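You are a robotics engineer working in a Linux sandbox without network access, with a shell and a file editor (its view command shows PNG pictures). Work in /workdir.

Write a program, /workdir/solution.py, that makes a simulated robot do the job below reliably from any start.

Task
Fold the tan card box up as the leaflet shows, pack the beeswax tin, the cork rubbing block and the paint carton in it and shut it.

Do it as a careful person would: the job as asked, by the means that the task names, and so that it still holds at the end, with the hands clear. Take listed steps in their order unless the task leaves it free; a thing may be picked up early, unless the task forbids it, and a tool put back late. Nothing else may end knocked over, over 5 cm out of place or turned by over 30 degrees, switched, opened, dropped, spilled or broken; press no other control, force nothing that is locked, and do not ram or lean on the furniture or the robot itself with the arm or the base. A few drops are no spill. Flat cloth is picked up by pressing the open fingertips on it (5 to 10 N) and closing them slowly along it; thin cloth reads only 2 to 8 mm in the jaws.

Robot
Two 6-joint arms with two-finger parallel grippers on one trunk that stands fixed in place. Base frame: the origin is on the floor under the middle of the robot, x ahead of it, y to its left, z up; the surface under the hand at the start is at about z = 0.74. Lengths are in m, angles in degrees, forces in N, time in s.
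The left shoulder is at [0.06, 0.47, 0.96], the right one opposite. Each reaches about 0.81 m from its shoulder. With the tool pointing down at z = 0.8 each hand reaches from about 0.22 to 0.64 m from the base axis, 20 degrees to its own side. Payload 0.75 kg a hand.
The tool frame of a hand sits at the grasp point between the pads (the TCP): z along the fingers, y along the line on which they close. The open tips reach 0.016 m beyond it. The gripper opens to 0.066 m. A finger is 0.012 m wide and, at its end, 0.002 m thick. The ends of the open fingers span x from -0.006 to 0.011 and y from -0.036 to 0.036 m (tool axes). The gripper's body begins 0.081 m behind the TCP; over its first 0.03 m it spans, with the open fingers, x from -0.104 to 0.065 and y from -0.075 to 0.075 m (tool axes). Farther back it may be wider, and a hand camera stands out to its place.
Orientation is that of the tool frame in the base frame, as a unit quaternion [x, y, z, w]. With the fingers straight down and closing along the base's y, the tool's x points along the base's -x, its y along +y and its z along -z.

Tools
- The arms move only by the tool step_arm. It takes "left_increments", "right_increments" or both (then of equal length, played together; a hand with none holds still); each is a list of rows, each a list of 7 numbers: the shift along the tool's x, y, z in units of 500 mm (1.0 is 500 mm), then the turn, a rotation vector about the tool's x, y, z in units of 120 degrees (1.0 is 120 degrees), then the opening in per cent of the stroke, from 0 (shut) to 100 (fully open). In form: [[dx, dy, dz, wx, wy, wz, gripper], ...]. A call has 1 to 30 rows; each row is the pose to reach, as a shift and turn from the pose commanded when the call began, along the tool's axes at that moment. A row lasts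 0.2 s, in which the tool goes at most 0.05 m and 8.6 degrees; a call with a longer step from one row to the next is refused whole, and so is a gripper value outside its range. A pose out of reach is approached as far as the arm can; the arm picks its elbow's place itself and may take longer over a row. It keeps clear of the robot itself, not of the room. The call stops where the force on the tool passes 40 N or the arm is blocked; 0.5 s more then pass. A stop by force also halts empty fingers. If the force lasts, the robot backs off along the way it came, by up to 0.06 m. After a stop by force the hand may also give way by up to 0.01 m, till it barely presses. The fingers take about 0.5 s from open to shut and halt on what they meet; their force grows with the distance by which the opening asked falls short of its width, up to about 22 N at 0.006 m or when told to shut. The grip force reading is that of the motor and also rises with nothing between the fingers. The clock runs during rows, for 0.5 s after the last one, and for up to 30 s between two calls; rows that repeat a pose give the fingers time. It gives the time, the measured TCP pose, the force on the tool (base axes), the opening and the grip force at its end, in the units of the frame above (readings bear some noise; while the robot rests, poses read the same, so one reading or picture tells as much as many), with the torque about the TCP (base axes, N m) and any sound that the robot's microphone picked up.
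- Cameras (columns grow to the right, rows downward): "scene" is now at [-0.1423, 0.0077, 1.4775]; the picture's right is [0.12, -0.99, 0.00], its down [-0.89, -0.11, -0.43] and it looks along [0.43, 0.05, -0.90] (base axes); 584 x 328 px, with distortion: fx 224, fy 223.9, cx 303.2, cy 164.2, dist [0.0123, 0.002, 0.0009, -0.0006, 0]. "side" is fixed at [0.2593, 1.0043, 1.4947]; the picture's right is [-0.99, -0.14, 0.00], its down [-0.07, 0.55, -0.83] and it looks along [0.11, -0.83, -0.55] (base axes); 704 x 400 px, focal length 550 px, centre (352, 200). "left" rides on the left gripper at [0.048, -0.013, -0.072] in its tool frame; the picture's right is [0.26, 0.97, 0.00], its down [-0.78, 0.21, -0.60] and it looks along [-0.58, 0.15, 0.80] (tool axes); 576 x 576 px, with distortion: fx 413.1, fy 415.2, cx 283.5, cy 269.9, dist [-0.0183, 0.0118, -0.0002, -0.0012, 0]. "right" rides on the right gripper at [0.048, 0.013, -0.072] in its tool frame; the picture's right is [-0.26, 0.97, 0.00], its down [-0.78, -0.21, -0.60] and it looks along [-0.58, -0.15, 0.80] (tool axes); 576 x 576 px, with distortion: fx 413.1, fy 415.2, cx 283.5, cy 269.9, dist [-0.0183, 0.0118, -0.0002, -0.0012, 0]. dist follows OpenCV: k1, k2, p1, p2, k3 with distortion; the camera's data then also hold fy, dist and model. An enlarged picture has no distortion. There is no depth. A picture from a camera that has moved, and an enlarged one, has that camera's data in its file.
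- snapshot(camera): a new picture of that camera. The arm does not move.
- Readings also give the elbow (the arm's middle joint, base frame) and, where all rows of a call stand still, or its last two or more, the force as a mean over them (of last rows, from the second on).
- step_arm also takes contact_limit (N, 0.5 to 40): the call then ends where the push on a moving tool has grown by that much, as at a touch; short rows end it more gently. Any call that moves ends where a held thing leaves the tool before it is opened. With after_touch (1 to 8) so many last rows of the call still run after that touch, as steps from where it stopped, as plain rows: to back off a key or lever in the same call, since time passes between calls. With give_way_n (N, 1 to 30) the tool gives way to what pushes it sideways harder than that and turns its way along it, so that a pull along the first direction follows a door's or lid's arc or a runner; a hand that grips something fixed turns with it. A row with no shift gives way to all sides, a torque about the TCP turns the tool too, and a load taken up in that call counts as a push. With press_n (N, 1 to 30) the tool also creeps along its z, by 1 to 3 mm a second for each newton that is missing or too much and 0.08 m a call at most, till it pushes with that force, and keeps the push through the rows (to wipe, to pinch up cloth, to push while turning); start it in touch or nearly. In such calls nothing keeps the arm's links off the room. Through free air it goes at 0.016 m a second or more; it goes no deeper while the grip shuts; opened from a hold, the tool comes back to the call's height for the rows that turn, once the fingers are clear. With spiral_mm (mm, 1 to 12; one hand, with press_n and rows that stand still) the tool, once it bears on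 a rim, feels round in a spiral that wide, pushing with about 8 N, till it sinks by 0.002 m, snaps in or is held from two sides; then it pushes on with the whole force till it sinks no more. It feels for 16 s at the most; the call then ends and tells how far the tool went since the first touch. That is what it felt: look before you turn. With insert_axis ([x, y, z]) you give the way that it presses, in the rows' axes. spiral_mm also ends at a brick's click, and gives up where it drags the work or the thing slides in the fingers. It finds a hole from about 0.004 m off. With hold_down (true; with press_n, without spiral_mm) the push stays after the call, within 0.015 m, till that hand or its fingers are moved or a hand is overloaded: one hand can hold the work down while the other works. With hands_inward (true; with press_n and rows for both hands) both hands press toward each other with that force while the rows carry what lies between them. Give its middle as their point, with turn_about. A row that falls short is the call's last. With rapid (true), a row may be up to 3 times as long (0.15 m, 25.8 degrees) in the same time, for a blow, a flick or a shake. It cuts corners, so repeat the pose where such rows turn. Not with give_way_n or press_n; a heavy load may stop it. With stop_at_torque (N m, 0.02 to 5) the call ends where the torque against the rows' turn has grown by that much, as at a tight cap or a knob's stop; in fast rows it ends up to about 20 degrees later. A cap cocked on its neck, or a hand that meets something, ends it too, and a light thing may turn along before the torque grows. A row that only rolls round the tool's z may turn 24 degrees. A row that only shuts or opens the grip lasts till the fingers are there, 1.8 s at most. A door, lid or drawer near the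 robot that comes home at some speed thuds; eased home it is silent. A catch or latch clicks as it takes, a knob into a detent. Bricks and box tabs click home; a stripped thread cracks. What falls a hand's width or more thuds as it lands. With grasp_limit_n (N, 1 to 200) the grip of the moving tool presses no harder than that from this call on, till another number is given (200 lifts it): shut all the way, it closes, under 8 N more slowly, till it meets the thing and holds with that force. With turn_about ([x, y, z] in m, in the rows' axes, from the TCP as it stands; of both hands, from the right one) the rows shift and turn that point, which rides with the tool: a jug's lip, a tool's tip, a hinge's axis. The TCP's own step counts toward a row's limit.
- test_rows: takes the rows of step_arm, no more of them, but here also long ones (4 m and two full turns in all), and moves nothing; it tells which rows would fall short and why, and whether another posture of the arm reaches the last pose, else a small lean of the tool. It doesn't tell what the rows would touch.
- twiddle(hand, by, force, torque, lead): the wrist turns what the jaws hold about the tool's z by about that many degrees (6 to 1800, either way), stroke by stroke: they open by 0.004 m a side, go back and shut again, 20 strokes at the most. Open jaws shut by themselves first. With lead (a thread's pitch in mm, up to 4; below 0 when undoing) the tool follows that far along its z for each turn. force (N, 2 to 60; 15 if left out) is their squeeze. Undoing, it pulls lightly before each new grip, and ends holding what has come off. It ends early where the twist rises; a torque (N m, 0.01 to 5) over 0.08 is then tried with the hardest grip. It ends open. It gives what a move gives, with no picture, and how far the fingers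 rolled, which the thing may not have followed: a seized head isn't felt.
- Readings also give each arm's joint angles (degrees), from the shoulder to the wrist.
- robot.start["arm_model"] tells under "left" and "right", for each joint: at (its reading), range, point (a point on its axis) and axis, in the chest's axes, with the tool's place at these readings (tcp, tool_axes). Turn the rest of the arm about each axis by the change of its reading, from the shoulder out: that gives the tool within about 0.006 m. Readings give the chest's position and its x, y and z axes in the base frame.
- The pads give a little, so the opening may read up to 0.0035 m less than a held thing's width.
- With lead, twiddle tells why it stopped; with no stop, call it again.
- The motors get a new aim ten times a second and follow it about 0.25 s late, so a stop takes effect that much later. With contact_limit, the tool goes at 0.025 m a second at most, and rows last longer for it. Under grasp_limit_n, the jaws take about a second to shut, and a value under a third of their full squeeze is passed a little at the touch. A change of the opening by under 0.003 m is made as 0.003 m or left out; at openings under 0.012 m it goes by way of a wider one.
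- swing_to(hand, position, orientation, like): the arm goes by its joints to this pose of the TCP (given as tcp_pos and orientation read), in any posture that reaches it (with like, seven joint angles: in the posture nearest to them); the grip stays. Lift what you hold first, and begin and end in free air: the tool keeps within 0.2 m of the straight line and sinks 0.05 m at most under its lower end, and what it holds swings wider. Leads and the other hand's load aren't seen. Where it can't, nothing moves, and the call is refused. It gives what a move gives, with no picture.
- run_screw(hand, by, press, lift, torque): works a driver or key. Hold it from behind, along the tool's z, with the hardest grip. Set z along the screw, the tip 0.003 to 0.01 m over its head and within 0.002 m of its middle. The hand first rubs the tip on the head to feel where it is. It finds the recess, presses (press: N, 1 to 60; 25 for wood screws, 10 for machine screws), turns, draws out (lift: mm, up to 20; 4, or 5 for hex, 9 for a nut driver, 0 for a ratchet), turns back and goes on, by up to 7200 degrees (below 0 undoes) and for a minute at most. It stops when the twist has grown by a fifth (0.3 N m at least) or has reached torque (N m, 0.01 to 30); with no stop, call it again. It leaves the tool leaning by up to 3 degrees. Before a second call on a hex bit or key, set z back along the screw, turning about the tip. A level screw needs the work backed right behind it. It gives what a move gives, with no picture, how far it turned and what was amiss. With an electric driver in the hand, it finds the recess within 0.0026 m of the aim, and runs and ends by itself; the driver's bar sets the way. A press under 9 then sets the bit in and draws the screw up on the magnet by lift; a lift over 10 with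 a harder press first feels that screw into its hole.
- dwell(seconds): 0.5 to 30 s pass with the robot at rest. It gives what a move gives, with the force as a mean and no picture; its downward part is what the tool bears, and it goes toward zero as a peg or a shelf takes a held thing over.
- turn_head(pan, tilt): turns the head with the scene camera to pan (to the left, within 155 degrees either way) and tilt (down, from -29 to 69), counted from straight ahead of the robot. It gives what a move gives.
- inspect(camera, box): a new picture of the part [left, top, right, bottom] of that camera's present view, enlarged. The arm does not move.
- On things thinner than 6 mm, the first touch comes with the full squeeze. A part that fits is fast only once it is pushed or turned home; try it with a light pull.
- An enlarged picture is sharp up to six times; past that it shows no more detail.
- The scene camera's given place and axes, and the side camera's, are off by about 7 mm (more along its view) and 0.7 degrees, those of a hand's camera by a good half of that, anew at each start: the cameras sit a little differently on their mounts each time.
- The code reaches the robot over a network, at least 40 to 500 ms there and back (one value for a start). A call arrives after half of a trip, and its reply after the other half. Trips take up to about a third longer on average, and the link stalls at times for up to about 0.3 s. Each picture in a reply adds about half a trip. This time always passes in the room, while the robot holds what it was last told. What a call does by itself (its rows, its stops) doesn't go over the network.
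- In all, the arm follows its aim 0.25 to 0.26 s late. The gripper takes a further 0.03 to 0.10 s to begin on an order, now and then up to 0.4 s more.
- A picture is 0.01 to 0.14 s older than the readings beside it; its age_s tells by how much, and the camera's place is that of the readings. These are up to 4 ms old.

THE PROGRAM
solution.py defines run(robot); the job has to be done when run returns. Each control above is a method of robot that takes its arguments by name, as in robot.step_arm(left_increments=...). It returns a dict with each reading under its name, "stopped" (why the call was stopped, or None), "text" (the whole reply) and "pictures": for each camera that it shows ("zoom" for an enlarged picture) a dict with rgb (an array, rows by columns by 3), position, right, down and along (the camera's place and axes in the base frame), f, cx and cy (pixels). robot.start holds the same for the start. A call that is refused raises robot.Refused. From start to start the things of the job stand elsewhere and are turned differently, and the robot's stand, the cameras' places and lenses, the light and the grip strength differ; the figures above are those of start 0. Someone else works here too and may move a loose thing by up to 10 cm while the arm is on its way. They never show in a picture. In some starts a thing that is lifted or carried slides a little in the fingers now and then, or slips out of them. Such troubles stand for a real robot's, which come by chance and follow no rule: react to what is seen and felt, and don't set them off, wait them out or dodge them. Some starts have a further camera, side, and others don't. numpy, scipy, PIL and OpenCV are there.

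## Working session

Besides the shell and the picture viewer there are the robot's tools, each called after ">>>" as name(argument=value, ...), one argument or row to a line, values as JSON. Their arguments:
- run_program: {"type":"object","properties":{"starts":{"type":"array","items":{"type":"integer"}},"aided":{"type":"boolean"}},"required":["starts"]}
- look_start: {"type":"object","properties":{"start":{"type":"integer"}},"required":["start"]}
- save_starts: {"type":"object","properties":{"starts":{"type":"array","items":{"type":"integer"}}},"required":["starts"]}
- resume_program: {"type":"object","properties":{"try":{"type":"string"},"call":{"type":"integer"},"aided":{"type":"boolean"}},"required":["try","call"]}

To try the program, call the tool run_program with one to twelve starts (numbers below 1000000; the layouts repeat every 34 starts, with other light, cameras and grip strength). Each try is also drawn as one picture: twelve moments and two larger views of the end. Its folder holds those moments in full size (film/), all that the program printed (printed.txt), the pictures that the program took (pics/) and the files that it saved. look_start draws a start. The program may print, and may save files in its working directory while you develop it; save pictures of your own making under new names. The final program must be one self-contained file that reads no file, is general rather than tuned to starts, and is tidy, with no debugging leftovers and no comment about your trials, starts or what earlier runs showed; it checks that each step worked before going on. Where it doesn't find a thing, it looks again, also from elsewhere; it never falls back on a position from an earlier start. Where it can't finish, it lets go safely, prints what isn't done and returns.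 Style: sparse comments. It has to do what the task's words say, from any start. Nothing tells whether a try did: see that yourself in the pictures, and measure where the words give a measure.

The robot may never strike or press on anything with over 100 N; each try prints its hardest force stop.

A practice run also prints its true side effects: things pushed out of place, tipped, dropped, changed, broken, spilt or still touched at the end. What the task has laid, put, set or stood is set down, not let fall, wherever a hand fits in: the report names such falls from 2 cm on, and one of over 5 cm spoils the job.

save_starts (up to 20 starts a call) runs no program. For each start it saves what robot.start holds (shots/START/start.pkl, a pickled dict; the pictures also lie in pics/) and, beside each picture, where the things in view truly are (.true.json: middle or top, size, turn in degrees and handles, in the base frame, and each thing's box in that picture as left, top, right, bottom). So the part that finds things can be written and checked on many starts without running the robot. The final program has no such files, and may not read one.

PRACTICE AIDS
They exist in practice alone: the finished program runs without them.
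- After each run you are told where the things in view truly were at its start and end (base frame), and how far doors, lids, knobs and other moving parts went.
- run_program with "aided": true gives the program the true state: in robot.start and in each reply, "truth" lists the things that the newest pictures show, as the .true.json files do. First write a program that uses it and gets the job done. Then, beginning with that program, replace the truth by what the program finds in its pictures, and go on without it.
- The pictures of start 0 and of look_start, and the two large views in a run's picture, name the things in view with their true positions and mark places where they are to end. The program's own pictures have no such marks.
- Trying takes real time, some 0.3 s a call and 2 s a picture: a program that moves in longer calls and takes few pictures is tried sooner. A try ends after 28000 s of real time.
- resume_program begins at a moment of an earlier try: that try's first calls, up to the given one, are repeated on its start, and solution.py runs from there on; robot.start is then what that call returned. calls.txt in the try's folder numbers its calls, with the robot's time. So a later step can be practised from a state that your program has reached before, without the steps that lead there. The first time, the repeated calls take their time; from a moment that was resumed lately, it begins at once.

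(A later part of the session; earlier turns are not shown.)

```bash
cd /workdir && ls && wc -l src/*.py && cat src/f_job.py && cat exp.py
```

```text
006_start1.fit
006_start4.fit
build.py
dev.py
devkit.py
dry.py
exp.py
geo.py
kin.py
kin_c.py
last.sh
lib.py
lib0.py
m.png
m1.png
mont.py
p.sh
pics
rect.py
rect_raw.png
runs
shots
solution.py
src
start0
sysid.py
sysid2.py
sysid3.py
sysid4.py
t1.py
t10.py
t2.py
t3.py
t4.py
t5.py
t6.py
t7.py
t8.py
t9.py
tab.py
vis0.py
   75 src/a_base.py
   98 src/b_arm.py
   90 src/c_box.py
   93 src/c_vision.py
  119 src/d_rig.py
  122 src/e_survey.py
  373 src/f_job.py
  970 total

# For the panels that are raised off the table: the hand, the point of the edge that it takes,
# the bearing of its camera, and how far the panel is bent so that it springs back to its place.
LIFTS = {
    "near side": ("left", (-140.3, 60), 90, 146), "far side": ("left", (140.3, 60), 90, 146),
    "near wing": ("right", (-127.7, -250), -90, 150), "far wing": ("right", (127.7, -250), -90, 150),
    "flap": ("right", (0, -337.5), 0, 110)}


def other(hand):
    return HANDS[hand == "left"]


def station(point, R, grip=(5, 0, 0), gap=None, force=None):
    """The pose that puts the tool's point `grip` on `point`."""
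    return np.asarray(point, float) - R @ np.asarray(grip, float), R, gap, force


class Job:
    def __init__(self, robot):
        self.rig = Rig(robot)
        self.survey = Survey(self.rig)
        self.box = None
        self.holder = None
        self.offset = {hand: np.zeros(3) for hand in HANDS}

    def park(self, *hands):
        paths = {}
        if self.holder in hands:
            self.release()
        for h in hands:
            tip = self.rig.arms[h].goal[0]
            side = 1 if h == "left" else -1
            paths[h] = self.rig.path(h, (vec(tip[0], tip[1], max(tip[2], TABLE + 130)),),
                                     (vec(320, side * 400, 970), tool(-side * 40)), step=40, turn=8)
        self.rig.play(paths)

    def calibrate(self):
        rig, survey = self.rig, self.survey
        box = guess = survey.find_blank()
        if box is None:
            raise Failed("the box's blank was not found")
        edges = box.edges(survey.blank)
        view = survey.zoom(edges[0])
        view.pose = view.align(edges, (6, 3, 2))[0]
        views = [("scene", view)]
        for hand, side in (("left", 1), ("right", -1)):
            for x, y, z, look, point, lean in ((-40, 110, 190, -50, 0, 0), (-50, 60, 120, 25, -90, 25),
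                                               (30, 150, 110, -130, -150, 25), (0, 120, 90, -85, -90, 10),
                                               (-10, 30, 130, 80, -60, 40), (-70, 40, 100, -20, 0, 20)):
                tip = vec(min(box.x, 340) + x, side * max(side * box.y + y - 20, -40 + y), TABLE + z)
                rig.move(hand, (tip, tool(side * look, side * point, lean), STROKE), step=40, turn=8)
                view = survey.hand_view(hand)
                first = not any(name == hand for name, _ in views)
                turns = [(0, 0, 0)] + first * [(0.05, 0, 0), (-0.05, 0, 0), (0, 0.05, 0), (0, -0.05, 0)]
                pose, count = max((view.align(edges, (50, 30, 20, 12, 8, 5, 3), t) for t in turns), key=lambda r: r[1])
                print(hand, count)
                if count > 70:
                    view.pose = pose
                    views.append((hand, view))
                    if first:
                        self.readjust(views, box, guess)
            self.park(hand)
        self.box, shares = survey.adjust(views, box, guess)
        print(guess, self.box, np.round(shares, 2))

    def readjust(self, views, box, guess):
        self.survey.adjust(views, box, guess)

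    def based(self, hand, tip, R=None, gap=None, force=None):
        """A station of the box frame, in the base frame."""
        turn = self.box.R
        return (None if tip is None else self.box.world(tip) - self.offset[hand], None if R is None else turn @ R,
                gap, None if force is None else turn @ force)

    def move(self, hand, *stations, **options):
        self.rig.move(hand, *[self.based(hand, *s) for s in stations], **options)

    def spot(self, hand, grip=(0, 0, 0)):
        """Where a point of the tool is in the box frame."""
        p, R = self.rig.arms[hand].pose()
        return self.box.local(p + R @ np.asarray(grip, float) + self.offset[hand])

    def wait(self, seconds):
        self.rig.take(self.rig.robot.dwell(seconds=seconds))

    def sight(self, hand, skip=()):
        """Correct the hand's place by what its camera shows of the box."""
        view, tip = self.survey.hand_view(hand), self.rig.arms[hand].pose()[0]
        angles = {name: self.angle(name) for name in CREASES}
        (p0, R0), edges = view.pose, self.box.edges(view.silhouette(self.box, angles, skip))
        (p, R), count = view.align(edges, (30, 20, 12, 8, 5, 3), spread=(4, 0.012))
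        shift = p + R @ R0.T @ (tip - p0) - tip
        sighted(self, hand, view, edges, (p, R), count, shift)
        if count > 20 and np.linalg.norm(shift) < 12:
            self.offset[hand][:2] = shift[:2]

    def descend(self, hand, goal, height, aside=(0, 0, 0), skip=None):
        """Come to rest over a station, then go down to it."""
        tip, R, gap, _ = goal
        self.move(hand, (tip + height * EZ + aside, R, gap), step=40, turn=8)
        self.move(hand, (tip + 0.3 * (height * EZ + aside),), step=20)
        if skip is not None:
            self.sight(hand, skip)
        self.move(hand, (tip,), step=10)
        self.rig.settle(hand)

    def rise(self, hand, height=70):
        tip = self.spot(hand)
        self.move(hand, (tip + 5 * EZ,), (tip + height * EZ,))

    def hold(self, hand, push=(0, 0, 0), force=17, y=None):
        """Press the box on the table with the open fingertips, ready for a push that is to come."""
        side = 1 if hand == "left" else -1
        point, R = vec(0, (12 if side > 0 else -40) if y is None else y, CARD), tool(90 * side, -90 * side, 33)
        away = np.linalg.norm(self.spot(hand) - point) > 45
        if self.holder != hand or away:
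            self.release()
            if away:
                self.rise(hand, max(90 - self.spot(hand)[2], 5))
                self.move(hand, (point + 90 * EZ, R, 45), step=40, turn=8)
            self.move(hand, (point + 7 * EZ, R, 45), step=15)
            self.move(hand, (point - EZ, R, None, -force * EZ), step=3)
            self.holder = hand
        self.move(hand, (self.spot(hand) - 2 * EZ, None, None, -force * EZ - push))

    def release(self):
        if self.holder:
            self.rise(self.holder, 20)
            self.holder = None

    def drag(self, place, force=15):
        hand, box = self.holder, self.box
        p, R = self.rig.arms[hand].pose()
        goal = place.world(box.local(p))
        push = force * (0.4 * unit(goal - p) - EZ)
        self.rig.move(hand, (p - EZ, R, None, push), (goal - EZ, place.R @ box.R.T @ R, None, push), step=12, turn=3)
        self.box = place
        self.release()
        self.relocate()

    def relocate(self):
        angles = {name: self.angle(name) for name in CREASES}
        view = self.survey.zoom(self.box.world(np.vstack(slabs(angles))) * 1.0)
        angles = {name: self.angle(name) for name in CREASES}
        record(self, view, angles)
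        box, share = self.survey.track(view, self.box, angles, (), (20, 12, 8, 5, 3, 2))
        said(self, box, share)
        self.box = box

    def pry(self, hand, panel, edge, upright, angle, press=21, shove=4, squeeze=8.5):
        """One fingertip stands beside the crease while the other drags the panel's edge up."""
        arm, out = self.rig.arms[hand], CREASES[panel][1]
        edge, half = vec(*edge, 0), vec(0, np.sign(upright[:, 1] @ out) / 2, 0)
        outer, inner, down = 5 * EX + STROKE * half, 5 * EX - STROKE * half, -press * EZ

        def leaned(by):
            return rot(np.cross(out, EZ), by) @ upright

        def lifted(a, wider, lift=0, force=None):
            span = folded(panel, edge, {panel: a}) - edge + chord - CARD * EZ
            gap, lean = np.linalg.norm(span), np.degrees(np.arctan2(span[2], span @ out))
            return station(foot + lift * EZ, leaned(lean), 5 * EX - gap * half, min(gap + wider, STROKE), force)

        self.release()
        self.relocate()
        spot = edge + 3 * out
        self.descend(hand, station(spot + 7 * EZ, leaned(-4.5), outer, STROKE), 68, skip=())
        self.move(hand, station(spot - 2 * EZ, leaned(-4.5), outer, force=-5 * EZ), step=3)
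        self.offset[hand][2] -= self.spot(hand, outer)[2]
        tips(self, hand, 'land', out)
        self.move(hand, station(spot - STROKE * out + 2 * EZ, leaned(-2.6), inner, force=down))
        self.move(hand, *[(None, None, 48, down)] * 6, grasp_limit_n=squeeze)
        tips(self, hand, 'shut', out)
        foot, chord = self.spot(hand, 5 * EX - arm.width * half) * (1, 1, 0) + 2 * EZ, arm.width * out
        self.move(hand, *[lifted(a, -12, 0, down - shove * out) for a in np.r_[2:10:3, 12:angle + 1:4]])
        log(self, hand, 'up from %.0f ff%.0f' % (chord @ out, arm.grip))
        self.wait(6)
        self.move(hand, lifted(angle, 0, 1), lifted(angle, 0, 5), lifted(0.75 * angle, 8, 8), lifted(0.5 * angle, 8, 13),
                  grasp_limit_n=200)
        tip = self.spot(hand)
        self.move(hand, (tip + 10 * out + 15 * EZ,), (tip + 20 * out + 50 * EZ, leaned(5)))
        self.relocate()

    def swept(self, name, angle, force=0, off=0):
        """The outer finger's pad under a panel's edge, later its tip on the panel's face."""
        (hand, edge, look, _), out = LIFTS[name], CREASES[name][1]
        edge, axis = vec(*edge, -off), np.cross(out, EZ)
        lean = np.interp(angle, (25, 60), (4, 16)) if out[0] < 0 else 16
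        if angle < 84 - lean:
            corner = folded(name, edge, {name: angle})
            point = corner - min(12, max(corner[2] - 1, 0)) * (rot(axis, -lean - 6) @ EZ) + off * out
        else:
            point = folded(name, edge - 12 * out, {name: angle})
        R = rot(axis, -lean) @ tool(look, -look, 15 * (look != 0))
        push = rot(axis, angle) @ (EZ - out * (angle < 45)) * force
        return station(point, R, (5 * (look == 0), np.sign(R[:, 1] @ out) * STROKE / 2, 0), STROKE, push)

    def raise_panel(self, name):
        (hand, edge, look, over), (parent, out, _) = LIFTS[name], CREASES[name]
        for _ in range(3):
            if self.angle(name) > 7:
                break
            self.pry(hand, name, edge, tool(look), 40)
        else:
            raise Failed("the %s doesn't lift" % name)
        self.hold(other(hand), -3 * out, y=-162 if parent == "lid" else None)
        self.relocate()
        start = self.angle(name)
        self.descend(hand, self.swept(name, start, off=4), 45)
        for part in np.array_split(np.linspace(start, over, 14), 3):
            self.move(hand, *[self.swept(name, a, 4) for a in part])
            log(self, hand, 'a%d' % part[-1])
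        self.rig.insist(hand, self.box.R @ rot(np.cross(out, EZ), over) @ EZ, 4)
        self.wait(12 if over > 130 else 2)
        log(self, hand, 'held')
        self.move(hand, *[self.swept(name, a, off=3) for a in np.linspace(over - 10, 0.5 * over - 3, 8)])
        self.rise(hand, 40)
        log(self, hand, 'back')

    def square_side(self, name):
        start = min(self.angle(name), 80) - 4
        self.hold("right")
        self.descend("left", self.swept(name, start, off=6), 45)
        self.move("left", *[self.swept(name, a, 1) for a in np.linspace(start, 95, 6)])
        log(self, "left", 'pushed')
        self.move("left", *[self.swept(name, a, off=3) for a in (85, 75)])
        self.rise("left", 45)
        log(self, "left", 'back')

    def fold_ear(self, hand, name, over=146):
        """Push low on the ear, so that it folds and its side does not."""
        side, out, distance = CREASES[name]
        s, way = CREASES[side][1][0], out[1]
        self.hold(other(hand))
        self.relocate()
        upright, slope = tool(90 * way, -90 * way, 18), self.angle(side)

        def pushed(a, off=0, lift=0):
            point = folded(name, (106 * s, way * (distance + 44), -off), {side: slope, name: a})
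            lean = np.interp(a, (60, 130), (95 - slope if s > 0 else 7, -22))
            point[2] = 14 + lift + max(0, -lean) * 0.2
            gap = np.interp(a, (90, 125), (40, 12))
            return station(point, rot(EY, s * lean) @ upright, (10, -s * way * gap / 2, 0), gap)

        start = min(self.angle(name), 60) - 3
        self.descend(hand, pushed(start, 10), 55, skip=(name,))
        self.move(hand, *[pushed(a) for a in np.linspace(start, over, 15)])
        self.wait(10)
        log(self, hand, 'held')
        self.move(hand, *[pushed(a, 3) for a in np.linspace(over - 10, 75, 6)], pushed(75, 3, 55))
        log(self, hand, 'back')

    def fold_front(self):
        for _ in range(3):
            if self.angle("top") + self.angle("inner") + 2 * self.angle("front") > 7:
                break
            self.pry("left", "inner", (0, 188.7), tool(0), 44)
        else:
            raise Failed("the inner wall doesn't lift")
        self.hold("right", -3 * EY)
        self.relocate()

        def rolled(front, top, inner, off=0, force=0):
            angles, way = {"front": front, "top": top, "inner": inner}, front + top + inner
            lean = np.interp(way, (70, 130, 180, 220, 245), (42, 35, 30, 10, -8))
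            if way < 115 - lean:
                corner = folded("inner", (0, 188.7, -off), angles)
                point = corner - min(12, max(corner[2] - 2, 0)) * (rot(EX, 25 - lean) @ EZ) + off * EY
            else:
                point = folded("inner", (0, np.interp(way, (150, 220), (176.7, 181)), -off), angles)
            gap = np.interp(way, (60, 110, 150), (0, 60, 60))
            if way > 150:
                gap = min(gap, (np.interp(way, (180, 220), (92, 89)) - point[1]) / np.cos(np.radians(lean)))
            push = rot(EX, way) @ (EZ - EY * (way < 50)) * force
            tip = 5 * EX - (gap / 2 + np.interp(way, (150, 200), (1.5, 0))) * EY
            return station(point, rot(EX, -lean) @ tool(0), tip, gap, push)

        start = [self.angle(name) for name in ("front", "top", "inner")]
        self.descend("left", rolled(*start, 5), 40, 10 * EY)
        self.move("left", *[rolled(*a, force=2.5) for a in np.linspace(start, (88, 14, 16), 12)])
        log(self, "left", 'front')
        self.move("left", *[rolled(*a, force=4) for a in np.linspace((90, 20, 18), (90, 97, 24), 10)],
                  *[rolled(*a, force=3) for a in np.linspace((90, 97, 30), (90, 97, 58), 6)])
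        log(self, "left", 'inner')
        self.lock_front()

    def lock_front(self):
        """Pinch the inner wall against the front wall, low down, and draw its tabs into the slots."""
        R = rot(EX, 8) @ tool(0)
        self.move("left", station((0, 74, 12), R, gap=31, force=-3 * EZ))
        for gap in (20, 14):
            self.move("left", *[station((0, 88.5 - gap / 2, 13), R, gap=gap, force=2 * EY)] * 3)
        self.move("left", *[station((0, 83.5, 13), R, gap=0)] * 3)
        log(self, "left", 'shut g%.0f' % self.rig.arms["left"].grip)
        self.move("left", *[station((0, 83.5, 13 - d), R, force=-3 * d * EZ) for d in (1, 2, 3, 4, 5, 6, 6)],
                  grasp_limit_n=11)
        tip = self.spot("left")
        self.move("left", (tip,), (tip,), (tip, None, 30), (tip,), grasp_limit_n=200)
        log(self, "left", 'open')
        self.rise("left", 80)
        self.seat_front()

    def seat_front(self):
        R = tool(90, -90, 8)
        self.release()
        self.relocate()
        self.descend("left", (vec(0, 83, 60), R, 50, None), 30)
        self.move("left", *[(vec(0, 83, 51.5), R, None, -f * EZ) for f in (5, 12, 20, 27, 27)], step=4)
        log(self, "left", 'pressed')
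        self.rise("left", 50)

    def shut(self):
        """The left hand stands on the front wall and guides the flap; the right one swings the lid."""
        def guide(lean, lift=-1, force=13):
            return station((0, 83, 52 + lift), rot(EX, -lean) @ tool(0), (5, 6, 0), 12, -force * EZ)

        def pushed(panel, y, angles, off=0, force=0):
            way = sum(angles.values())
            return station(folded(panel, (0, y, -off), angles), tool(-90, 90, 35), (10 * (way < 125), 0, 0), 0,
                           rot(EX, -way) @ EZ * force)

        self.release()
        self.relocate()
        self.descend("left", guide(52, 7, 0), 40, skip=())
        self.move("left", guide(52), step=3)
        self.holder = "left"
        log(self, "left", 'stands')
        flap = self.angle("flap")
        if self.angle("back") + self.angle("lid") < 15:
            self.descend("right", pushed("flap", -320, {"flap": flap}, 8), 50, -15 * EY)
            self.move("right", *[pushed("flap", -320, {"flap": flap + 13, "back": a}) for a in np.linspace(0, 60, 13)])
            log(self, "right", 'lifted')
            self.move("right", *[pushed("flap", -320, {"flap": flap, "back": a}, 4) for a in np.linspace(55, 20, 5)])
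            self.move("right", pushed("flap", -320, {"flap": flap, "back": 20}, 45))
            log(self, "right", 'let go')
        start = self.angle("back") + self.angle("lid") - 8
        self.move("right", pushed("lid", -320, {"back": start}), pushed("lid", -280, {"back": start}))
        self.move("right", *[pushed("lid", -280, {"back": a}) for a in np.linspace(start, 90, 12)])
        log(self, "right", 'back')
        checkpoint(self, 'up')
        self.shut2()

    def shut2(self):
        def guide(lean, lift=-1, force=13):
            return station((0, 83, 52 + lift), rot(EX, -lean) @ tool(0), (5, 6, 0), 12, -force * EZ)

        def closing(lid, force=2):
            y = -135.5 - np.interp(lid, (0, 30, 80), (144, 100, 116))
            way = 90 + lid
            return station(folded("lid", (0, y, 0), {"back": 90, "lid": lid}), tool(-90, 90, 35), (10 * (way < 125), 0, 0), 0,
                           rot(EX, -way) @ EZ * force)

        for part in np.array_split(np.linspace(4, 61, 16), 4):
            self.move("right", *[closing(a) for a in part])
            log(self, "right", 'lid%d' % part[-1])
        shot(self)
        self.move("left", guide(38), turn=3)
        log(self, "left", 'rocked')
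        shot(self)
        for part in np.array_split(np.linspace(63, 80, 9), 3):
            self.move("right", *[closing(a, 4) for a in part])
            log(self, "right", 'lid%d' % part[-1])
        shot(self)
        self.holder = None
        tip = self.spot("left")
        self.move("left", (tip + 3 * EZ,), (tip + vec(0, 20, 12),), (tip + vec(0, 60, 60),))
        log(self, "left", 'away')
        self.move("right", *[closing(a, 6) for a in (82, 85, 88, 91)])
        log(self, "right", 'down')
        self.wait(8)
        self.rise("right", 60)
        log(self, "right", 'off')
def experiment(job,at):
    if at=='backears':
        for n in ('near wing','far wing','flap'):
            job.raise_panel(n); job.park(*HANDS); job.relocate(); checkpoint(job,n.replace(' ',''))
        at='flap'
    if at=='flap':
        job.shut(); job.park(*HANDS); job.wait(20); shot(job); job.relocate(); checkpoint(job,'shut')
```

```bash
cd /workdir && cat src/a_base.py src/b_arm.py src/c_box.py src/d_rig.py
```

```text
import re

import cv2
import numpy as np
from scipy.ndimage import map_coordinates
from scipy.optimize import least_squares
from scipy.spatial.transform import Rotation

# Lengths are in mm. The box frame lies on the table under the middle of the
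# box's floor: Y points to the front wall, X to the side away from the robot.
TABLE = 740.0
CARD = 3.0
TIP = 16.0
STROKE = 66.0
HANDS = ("left", "right")
EX, EY, EZ = np.eye(3)


class Failed(Exception):
    pass


class Stopped(Failed):
    pass


def vec(*a):
    return np.array(a, float)


def unit(v):
    return np.asarray(v, float) / np.linalg.norm(v)


def expm(w):
    return cv2.Rodrigues(np.asarray(w, float))[0]


def logm(R):
    return Rotation.from_matrix(R).as_rotvec()


def rot(axis, deg):
    return expm(unit(axis) * np.radians(deg))


def frame(z, y):
    z = unit(z)
    y = unit(y - z * (z @ y))
    return np.column_stack([np.cross(y, z), y, z])


def polar(r, deg):
    return r * np.cos(np.radians(deg)), r * np.sin(np.radians(deg))


class Place:
    """A pose on the table."""

    def __init__(self, x, y, yaw):
        self.x, self.y, self.yaw = x, y, yaw
        self.o, self.R = vec(x, y, TABLE), rot(EZ, yaw)

    def world(self, p):
        return np.asarray(p, float) @ self.R.T + self.o

    def edges(self, edges):
        return self.world(edges[0]), edges[1] @ self.R.T, edges[2] @ self.R.T

    def local(self, p):
        return (np.asarray(p, float) - self.o) @ self.R

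    def __str__(self):
        return "(%.1f, %.1f, %.1f deg)" % (self.x, self.y, self.yaw)


class Arm:
    """Kinematics of one arm, with its joint offsets and friction."""

    USED = [0, 1, 3, 4, 5, 6]
    FRICTION = vec(0.16, 1.13, 0.42, 0.12, 0.2, 0.11)
    SAG = vec(0, -0.5, 0.04, 0, -0.1, 0)
    WEIGHT = vec(21, 15)
    STIFFNESS = vec(150, 240, 300, 60, 80, 10) * 1000

    def __init__(self, name, start):
        m = start["arm_model"][name]
        chest = vec(*start["chest position"]) * 1000
        self.name = name
        self.at = np.radians(m["at"])[self.USED]
        self.range = np.radians(m["range"])[self.USED]
        self.points = np.array(m["point"])[self.USED] * 1000 + chest
        self.axes = np.array([unit(m["axis"][i]) for i in self.USED])
        self.tcp = vec(*m["tcp"]) * 1000 + chest
        self.tool = Rotation.from_matrix(np.array(m["tool_axes"]).T).as_matrix()
        self.calib = np.zeros(15)
        self.bias = np.zeros(6)
        self.way = np.zeros(6)
        self.read(start)
        self.aim = self.reading
        self.goal = self.pose()
        self.gap = min(self.width, STROKE)

    def fk(self, q):
        R, t, axes, points = np.eye(3), np.zeros(3), [], []
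        for a, c, d in zip(self.axes, self.points, q - self.at):
            axes.append(R @ a)
            points.append(R @ c + t)
            Q = expm(a * d)
            t, R = t + R @ (c - Q @ c), R @ Q
        p, axes = R @ self.tcp + t, np.array(axes)
        return p, R @ self.tool, np.vstack([np.cross(axes, p - points).T, axes.T])

    def true_fk(self, q, calib=None, lever=None):
        c = self.calib if calib is None else calib
        lever = self.fk(q)[2][2] if lever is None else lever
        d = c[:6].copy()
        d[[1, 2, 4]] += c[6:9] * (lever[[1, 2, 4]] + (500, 290, 0)) / 1000
        p, R, J = self.fk(q + d)
        return p + TIP * R[:, 2], R, J

    def ik(self, tip, R, q):
        """Joint readings at which the fingertips truly lie at this pose, and the miss."""
        w = vec(1, 1, 1, 200, 200, 200)
        for _ in range(40):
            p, Q, J = self.true_fk(q)
            e = np.r_[tip - TIP * R[:, 2] - p + TIP * Q[:, 2], logm(R @ Q.T)] * w
            if np.abs(e).max() < 0.03:
                break
            J = J * w[:, None]
            step = np.linalg.solve(J.T @ J + 30 * np.eye(6), J.T @ e)
            q = q + step * min(1, 0.3 / np.abs(step).max())
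            q = np.clip(q, self.range[:, 0] + 0.04, self.range[:, 1] - 0.04)
        return q, np.linalg.norm(e)

    def read(self, reply):
        pos = vec(*reply[self.name + "_tcp_pos"]) * 1000
        R = Rotation.from_quat(reply[self.name + "_orientation"]).as_matrix()
        q = np.radians(reply[self.name + "_joint angles"])[self.USED]
        p, Q, J = self.fk(q)
        w = vec(20, 20, 20, 1600, 1600, 1600)
        e = np.r_[pos - p, logm(R @ Q.T)] * w
        A = np.vstack([J * w[:, None], np.eye(6) * 2000])
        self.q = q + np.linalg.lstsq(A, np.r_[e, np.zeros(6)], rcond=None)[0]
        self.reading = pos, R
        self.width = reply[self.name + "_gripper_width"] * 1000
        self.grip = reply[self.name + "_finger_force"]

    def pose(self):
        return self.true_fk(self.q)[:2]

    def lag(self, J, force=None):
        """By how much the joints stay behind their aims. Their friction grows with the load they bear."""
        torque = np.zeros(6) if force is None else J[:3].T @ force
        reach = -0.0027 * (J[2, 1] + 480) * np.eye(6)[1]
        borne = np.ones(6)
        borne[1:3] = np.clip(np.abs(1 + torque[1:3] / (self.WEIGHT * J[2, 1:3])), 0.2, 1.5)
        friction = self.way * borne * (self.FRICTION + reach)
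        return np.radians(friction + self.SAG - reach) + self.bias + torque / self.STIFFNESS

    def aims(self, path):
        """Poses to command, so that the arm follows the path in spite of its friction."""
        q, out = self.q, []
        for tip, R, gap, force in path:
            nxt, miss = self.ik(tip, R, q)
            if miss > 12:
                raise Failed("the %s hand can't reach %s" % (self.name, tip.round()))
            self.way = np.clip(self.way + (nxt - q) / np.radians(0.15), -1, 1)
            q, J = nxt, self.fk(nxt)[2]
            out.append((*self.fk(q + self.lag(J, force))[:2], gap))
        self.wanted = q
        return out



def mirrored(half):
    return half + [(-x, y) for x, y in half[::-1]]


# Each panel's parent, the way it points on the flat blank, and how far out its crease lies.
CREASES = {
    "front": ("floor", EY, 86.6), "top": ("front", EY, 135.5), "inner": ("top", EY, 142.4),
    "back": ("floor", -EY, 86.6), "lid": ("back", -EY, 135.5), "flap": ("lid", -EY, 298.5)}
PANELS = {
    "floor": mirrored([(91.5, -86.6), (91.5, 86.6)]),
    "front": mirrored([(93, 86.6), (93, 135.5)]),
    "top": mirrored([(88.7, 135.5), (88.4, 142.4)]),
    "inner": mirrored([(88.4, 142.4), (86, 188.7), (68, 188.7), (66, 191.7), (35, 191.7), (33, 188.7)]),
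    "back": mirrored([(93, -135.5), (93, -86.6)]),
    "lid": mirrored([(87.3, -298), (87.3, -135.5)]),
    "flap": mirrored([(70.5, -337.5), (82, -298)])}
for _name, _s in (("far", 1), ("near", -1)):
    for _part, _crease, _outline in (
            ("side", ("floor", _s * EX, 91.5), [(91.5, -83.3), (140.3, -83.3), (140.3, 83.3), (91.5, 83.3)]),
            ("front ear", (_name + " side", EY, 83.3),
             [(95, 83.3), (138.3, 83.3), (138.3, 123), (128.7, 142.7), (95, 142.7)]),
            ("back ear", (_name + " side", -EY, 83.3),
             [(95, -139), (128.3, -139), (138.3, -119.3), (138.3, -83.3), (95, -83.3)]),
            ("wing", ("lid", _s * EX, 87), [(87, -290), (127.7, -274.3), (127.7, -185.3), (117, -166),
                                            (110, -156), (103, -148), (95, -142.6), (87, -141.7)])):
        CREASES[_name + " " + _part] = _crease
        PANELS[_name + " " + _part] = [(_s * x, y) for x, y in _outline][::_s]
SLOTS = [[(s * 32.7, 82), (s * 69, 82), (s * 69, 77.3), (s * 32.7, 77.3)][::s] for s in (1, -1)]


def folded(panel, points, angles):
    """Where points of the flat blank lie once the creases have these angles."""
    p = np.asarray(points, float)
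    while panel in CREASES:
        parent, out, distance = CREASES[panel]
        crease = out * distance + EZ * CARD / 2
        p = (p - crease) @ rot(np.cross(out, EZ), angles.get(panel, 0)).T + crease
        panel = parent
    return p


def rim(outline, z, step=4):
    """Points along a counterclockwise outline, and its direction there."""
    points, ways = [], []
    for a, b in zip(outline, outline[1:] + outline[:1]):
        a, d = vec(*a, z), vec(*b, z) - (*a, z)
        n = int(np.linalg.norm(d) / step)
        points += [a + d * (k + 0.5) / n for k in range(n)]
        ways += [unit(d)] * n
    return np.array(points), np.array(ways)


def covers(panel, points, margin=0.0):
    outline = np.float32(PANELS[panel])
    return np.array([cv2.pointPolygonTest(outline, (float(x), float(y)), True) > margin for x, y, _ in points])


def blank_edges():
    """Points, directions and outward normals of the flat blank's cut edges."""
    P, T = map(np.vstack, zip(*(rim(outline, CARD) for outline in [*PANELS.values(), *SLOTS])))
    N = np.cross(T, EZ)
    free = ~np.any([covers(panel, P + 3.5 * N, -0.5) for panel in PANELS], 0)
    free |= (np.abs(P[:, 1] - 79.6) < 3) & (np.abs(P[:, 0]) < 80)
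    return np.array([P[free], T[free], N[free]])


def folded_rim(panel, angles, z):
    P, T = rim(PANELS[panel], z)
    moved = folded(panel, P, angles)
    return moved, folded(panel, P + T, angles) - moved


def slabs(angles):
    return [folded(panel, [(x, y, z) for x, y in outline for z in (0, CARD)], angles)
            for panel, outline in PANELS.items()]


def hidden_by_card(eye, points, angles):
    """Which points of the box frame can't be seen from there for the box's own panels."""
    hidden = np.zeros(len(points), bool)
    for panel in PANELS:
        origin, *ends = folded(panel, np.vstack([0 * EZ, np.eye(3)]) + EZ * CARD / 2, angles)
        e, p = (eye - origin) @ (ends - origin).T, (points - origin) @ (ends - origin).T
        through = np.flatnonzero((p[:, 2] * e[2] < 0) & (np.abs(p[:, 2]) > CARD))
        if len(through):
            p = p[through]
            hidden[through] |= covers(panel, p + (e - p) * p[:, 2:] / (p[:, 2:] - e[2]), -1.5)
    return hidden

def tool(look, point=0.0, lean=0.0):
    """Tool axes: its camera faces the bearing `look`, its fingers lean toward the bearing `point`."""
    R = rot(EZ, look) @ np.diag([-1.0, 1, -1])
    return rot(vec(*polar(1, point - 90), 0), lean) @ R


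class Rig:
    """Moves the fingertips along paths given in the base frame."""

    def __init__(self, robot):
        self.robot = robot
        self.arms = {h: Arm(h, robot.start) for h in HANDS}
        self.reply = robot.start
        self.carrying = False
        self.clicks = 0

    def take(self, reply):
        self.reply = reply
        self.clicks += str(reply.get("heard")).count("click")
        for arm in self.arms.values():
            arm.read(reply)

    def path(self, hand, *stations, step=25.0, turn=6.0):
        """Straight lines through stations (tip, axes, gap, force); what is None stays as it was."""
        arm = self.arms[hand]
        (p, R), gap, out = arm.goal, arm.gap, []
        for station in stations:
            p1, R1, gap1, force = (*station, None, None, None)[:4]
            p1, R1 = p if p1 is None else p1, R if R1 is None else R1
            gap = gap if gap1 is None else gap1
            w = logm(R.T @ R1)
            n = max(1, int(np.ceil(max(np.linalg.norm(p1 - p) / step, np.degrees(np.linalg.norm(w)) / turn))))
            out += [(p + (p1 - p) * k / n, R @ expm(w * k / n), gap, force) for k in range(1, n + 1)]
            p, R = p1, R1
        return out

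    def rows(self, aims):
        """The hands' aims side by side, in steps that are short enough for a row."""
        count = max(map(len, aims.values()))
        aims = {h: a + a[-1:] * (count - len(a)) for h, a in aims.items()}
        last, rows = {h: (*self.arms[h].aim, self.arms[h].gap) for h in aims}, []
        for k in range(count):
            turns = {h: logm(last[h][1].T @ aims[h][k][1]) for h in aims}
            n = 1 + int(max(max(np.linalg.norm(aims[h][k][0] - last[h][0]) / 48,
                                np.degrees(np.linalg.norm(turns[h])) / 8.3) for h in aims))
            for t in np.arange(1, n + 1) / n:
                rows.append({h: (last[h][0] + (aims[h][k][0] - last[h][0]) * t,
                                 last[h][1] @ expm(turns[h] * t), aims[h][k][2]) for h in aims})
            last = rows[-1]
        return rows

    def send(self, aims, **options):
        rows = self.rows(aims)
        while rows:
            part, call = rows[:30], {}
            for h in part[0]:
                p0, R0 = self.arms[h].aim
                call[h + "_increments"] = [
                    [*(R0.T @ (p - p0) / 500).tolist(), *(np.degrees(logm(R0.T @ R)) / 120).tolist(),
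                     float(np.clip(gap / STROKE * 100, 0, 100))] for p, R, gap in (row[h] for row in part)]
                self.arms[h].aim, self.arms[h].gap = part[-1][h][:2], part[-1][h][2]
            self.take(self.robot.step_arm(**call, **options))
            stop = self.reply["stopped"]
            if not stop:
                rows = rows[30:]
                continue
            # A stop sets the commanded poses of both hands to their measured ones.
            before = {h: (*arm.aim, arm.gap) for h, arm in self.arms.items()}
            for arm in self.arms.values():
                arm.aim = arm.reading
            if "left the tool" not in stop or self.carrying:
                for arm in self.arms.values():
                    arm.goal = arm.pose()
                raise Stopped(stop[:90])
            print('   (slipped off)')
            rows = [{**before, **row} for row in rows[max(int(re.search(r"\d+", stop).group()) - 2, 0):]]
            rows = self.rows({h: [row[h] for row in rows] for h in HANDS})

    def play(self, paths, **options):
        aims = {h: self.arms[h].aims(path) for h, path in paths.items()}
        for h, path in paths.items():
            self.arms[h].goal = path[-1][:2]
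        self.send(aims, **options)

    def move(self, hand, *stations, step=25.0, turn=6.0, **options):
        self.play({hand: self.path(hand, *stations, step=step, turn=turn)}, **options)

    def miss(self, hand):
        arm = self.arms[hand]
        return arm.pose()[0] - arm.goal[0]

    def settle(self, hand, within=1.5, tries=3):
        """In free air: correct what the friction left over."""
        arm = self.arms[hand]
        for _ in range(tries):
            if np.linalg.norm(self.miss(hand)) < within:
                break
            short = arm.wanted - arm.q
            lagging = (short * arm.way > 0) & (np.abs(arm.way) > 0.6)
            arm.bias = np.clip(arm.bias + 0.6 * np.clip(short, -0.005, 0.005) * lagging, -0.008, 0.008)
            self.move(hand, (None,))

    def insist(self, hand, way, force):
        """Against a load: push on by what the hand is still short of its goal."""
        arm = self.arms[hand]
        goal, extra = arm.goal, 0
        for _ in range(3):
            self.take(self.robot.dwell(seconds=1))
            short = (goal[0] - arm.pose()[0]) @ way
            if short < 1 or extra > 5:
                break
            extra += min(short, 4)
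            self.move(hand, (goal[0] + extra * way, None, None, force * way))
        arm.goal = goal

    def look(self, camera):
        return View(self.robot.snapshot(camera=camera)["pictures"][camera])
```

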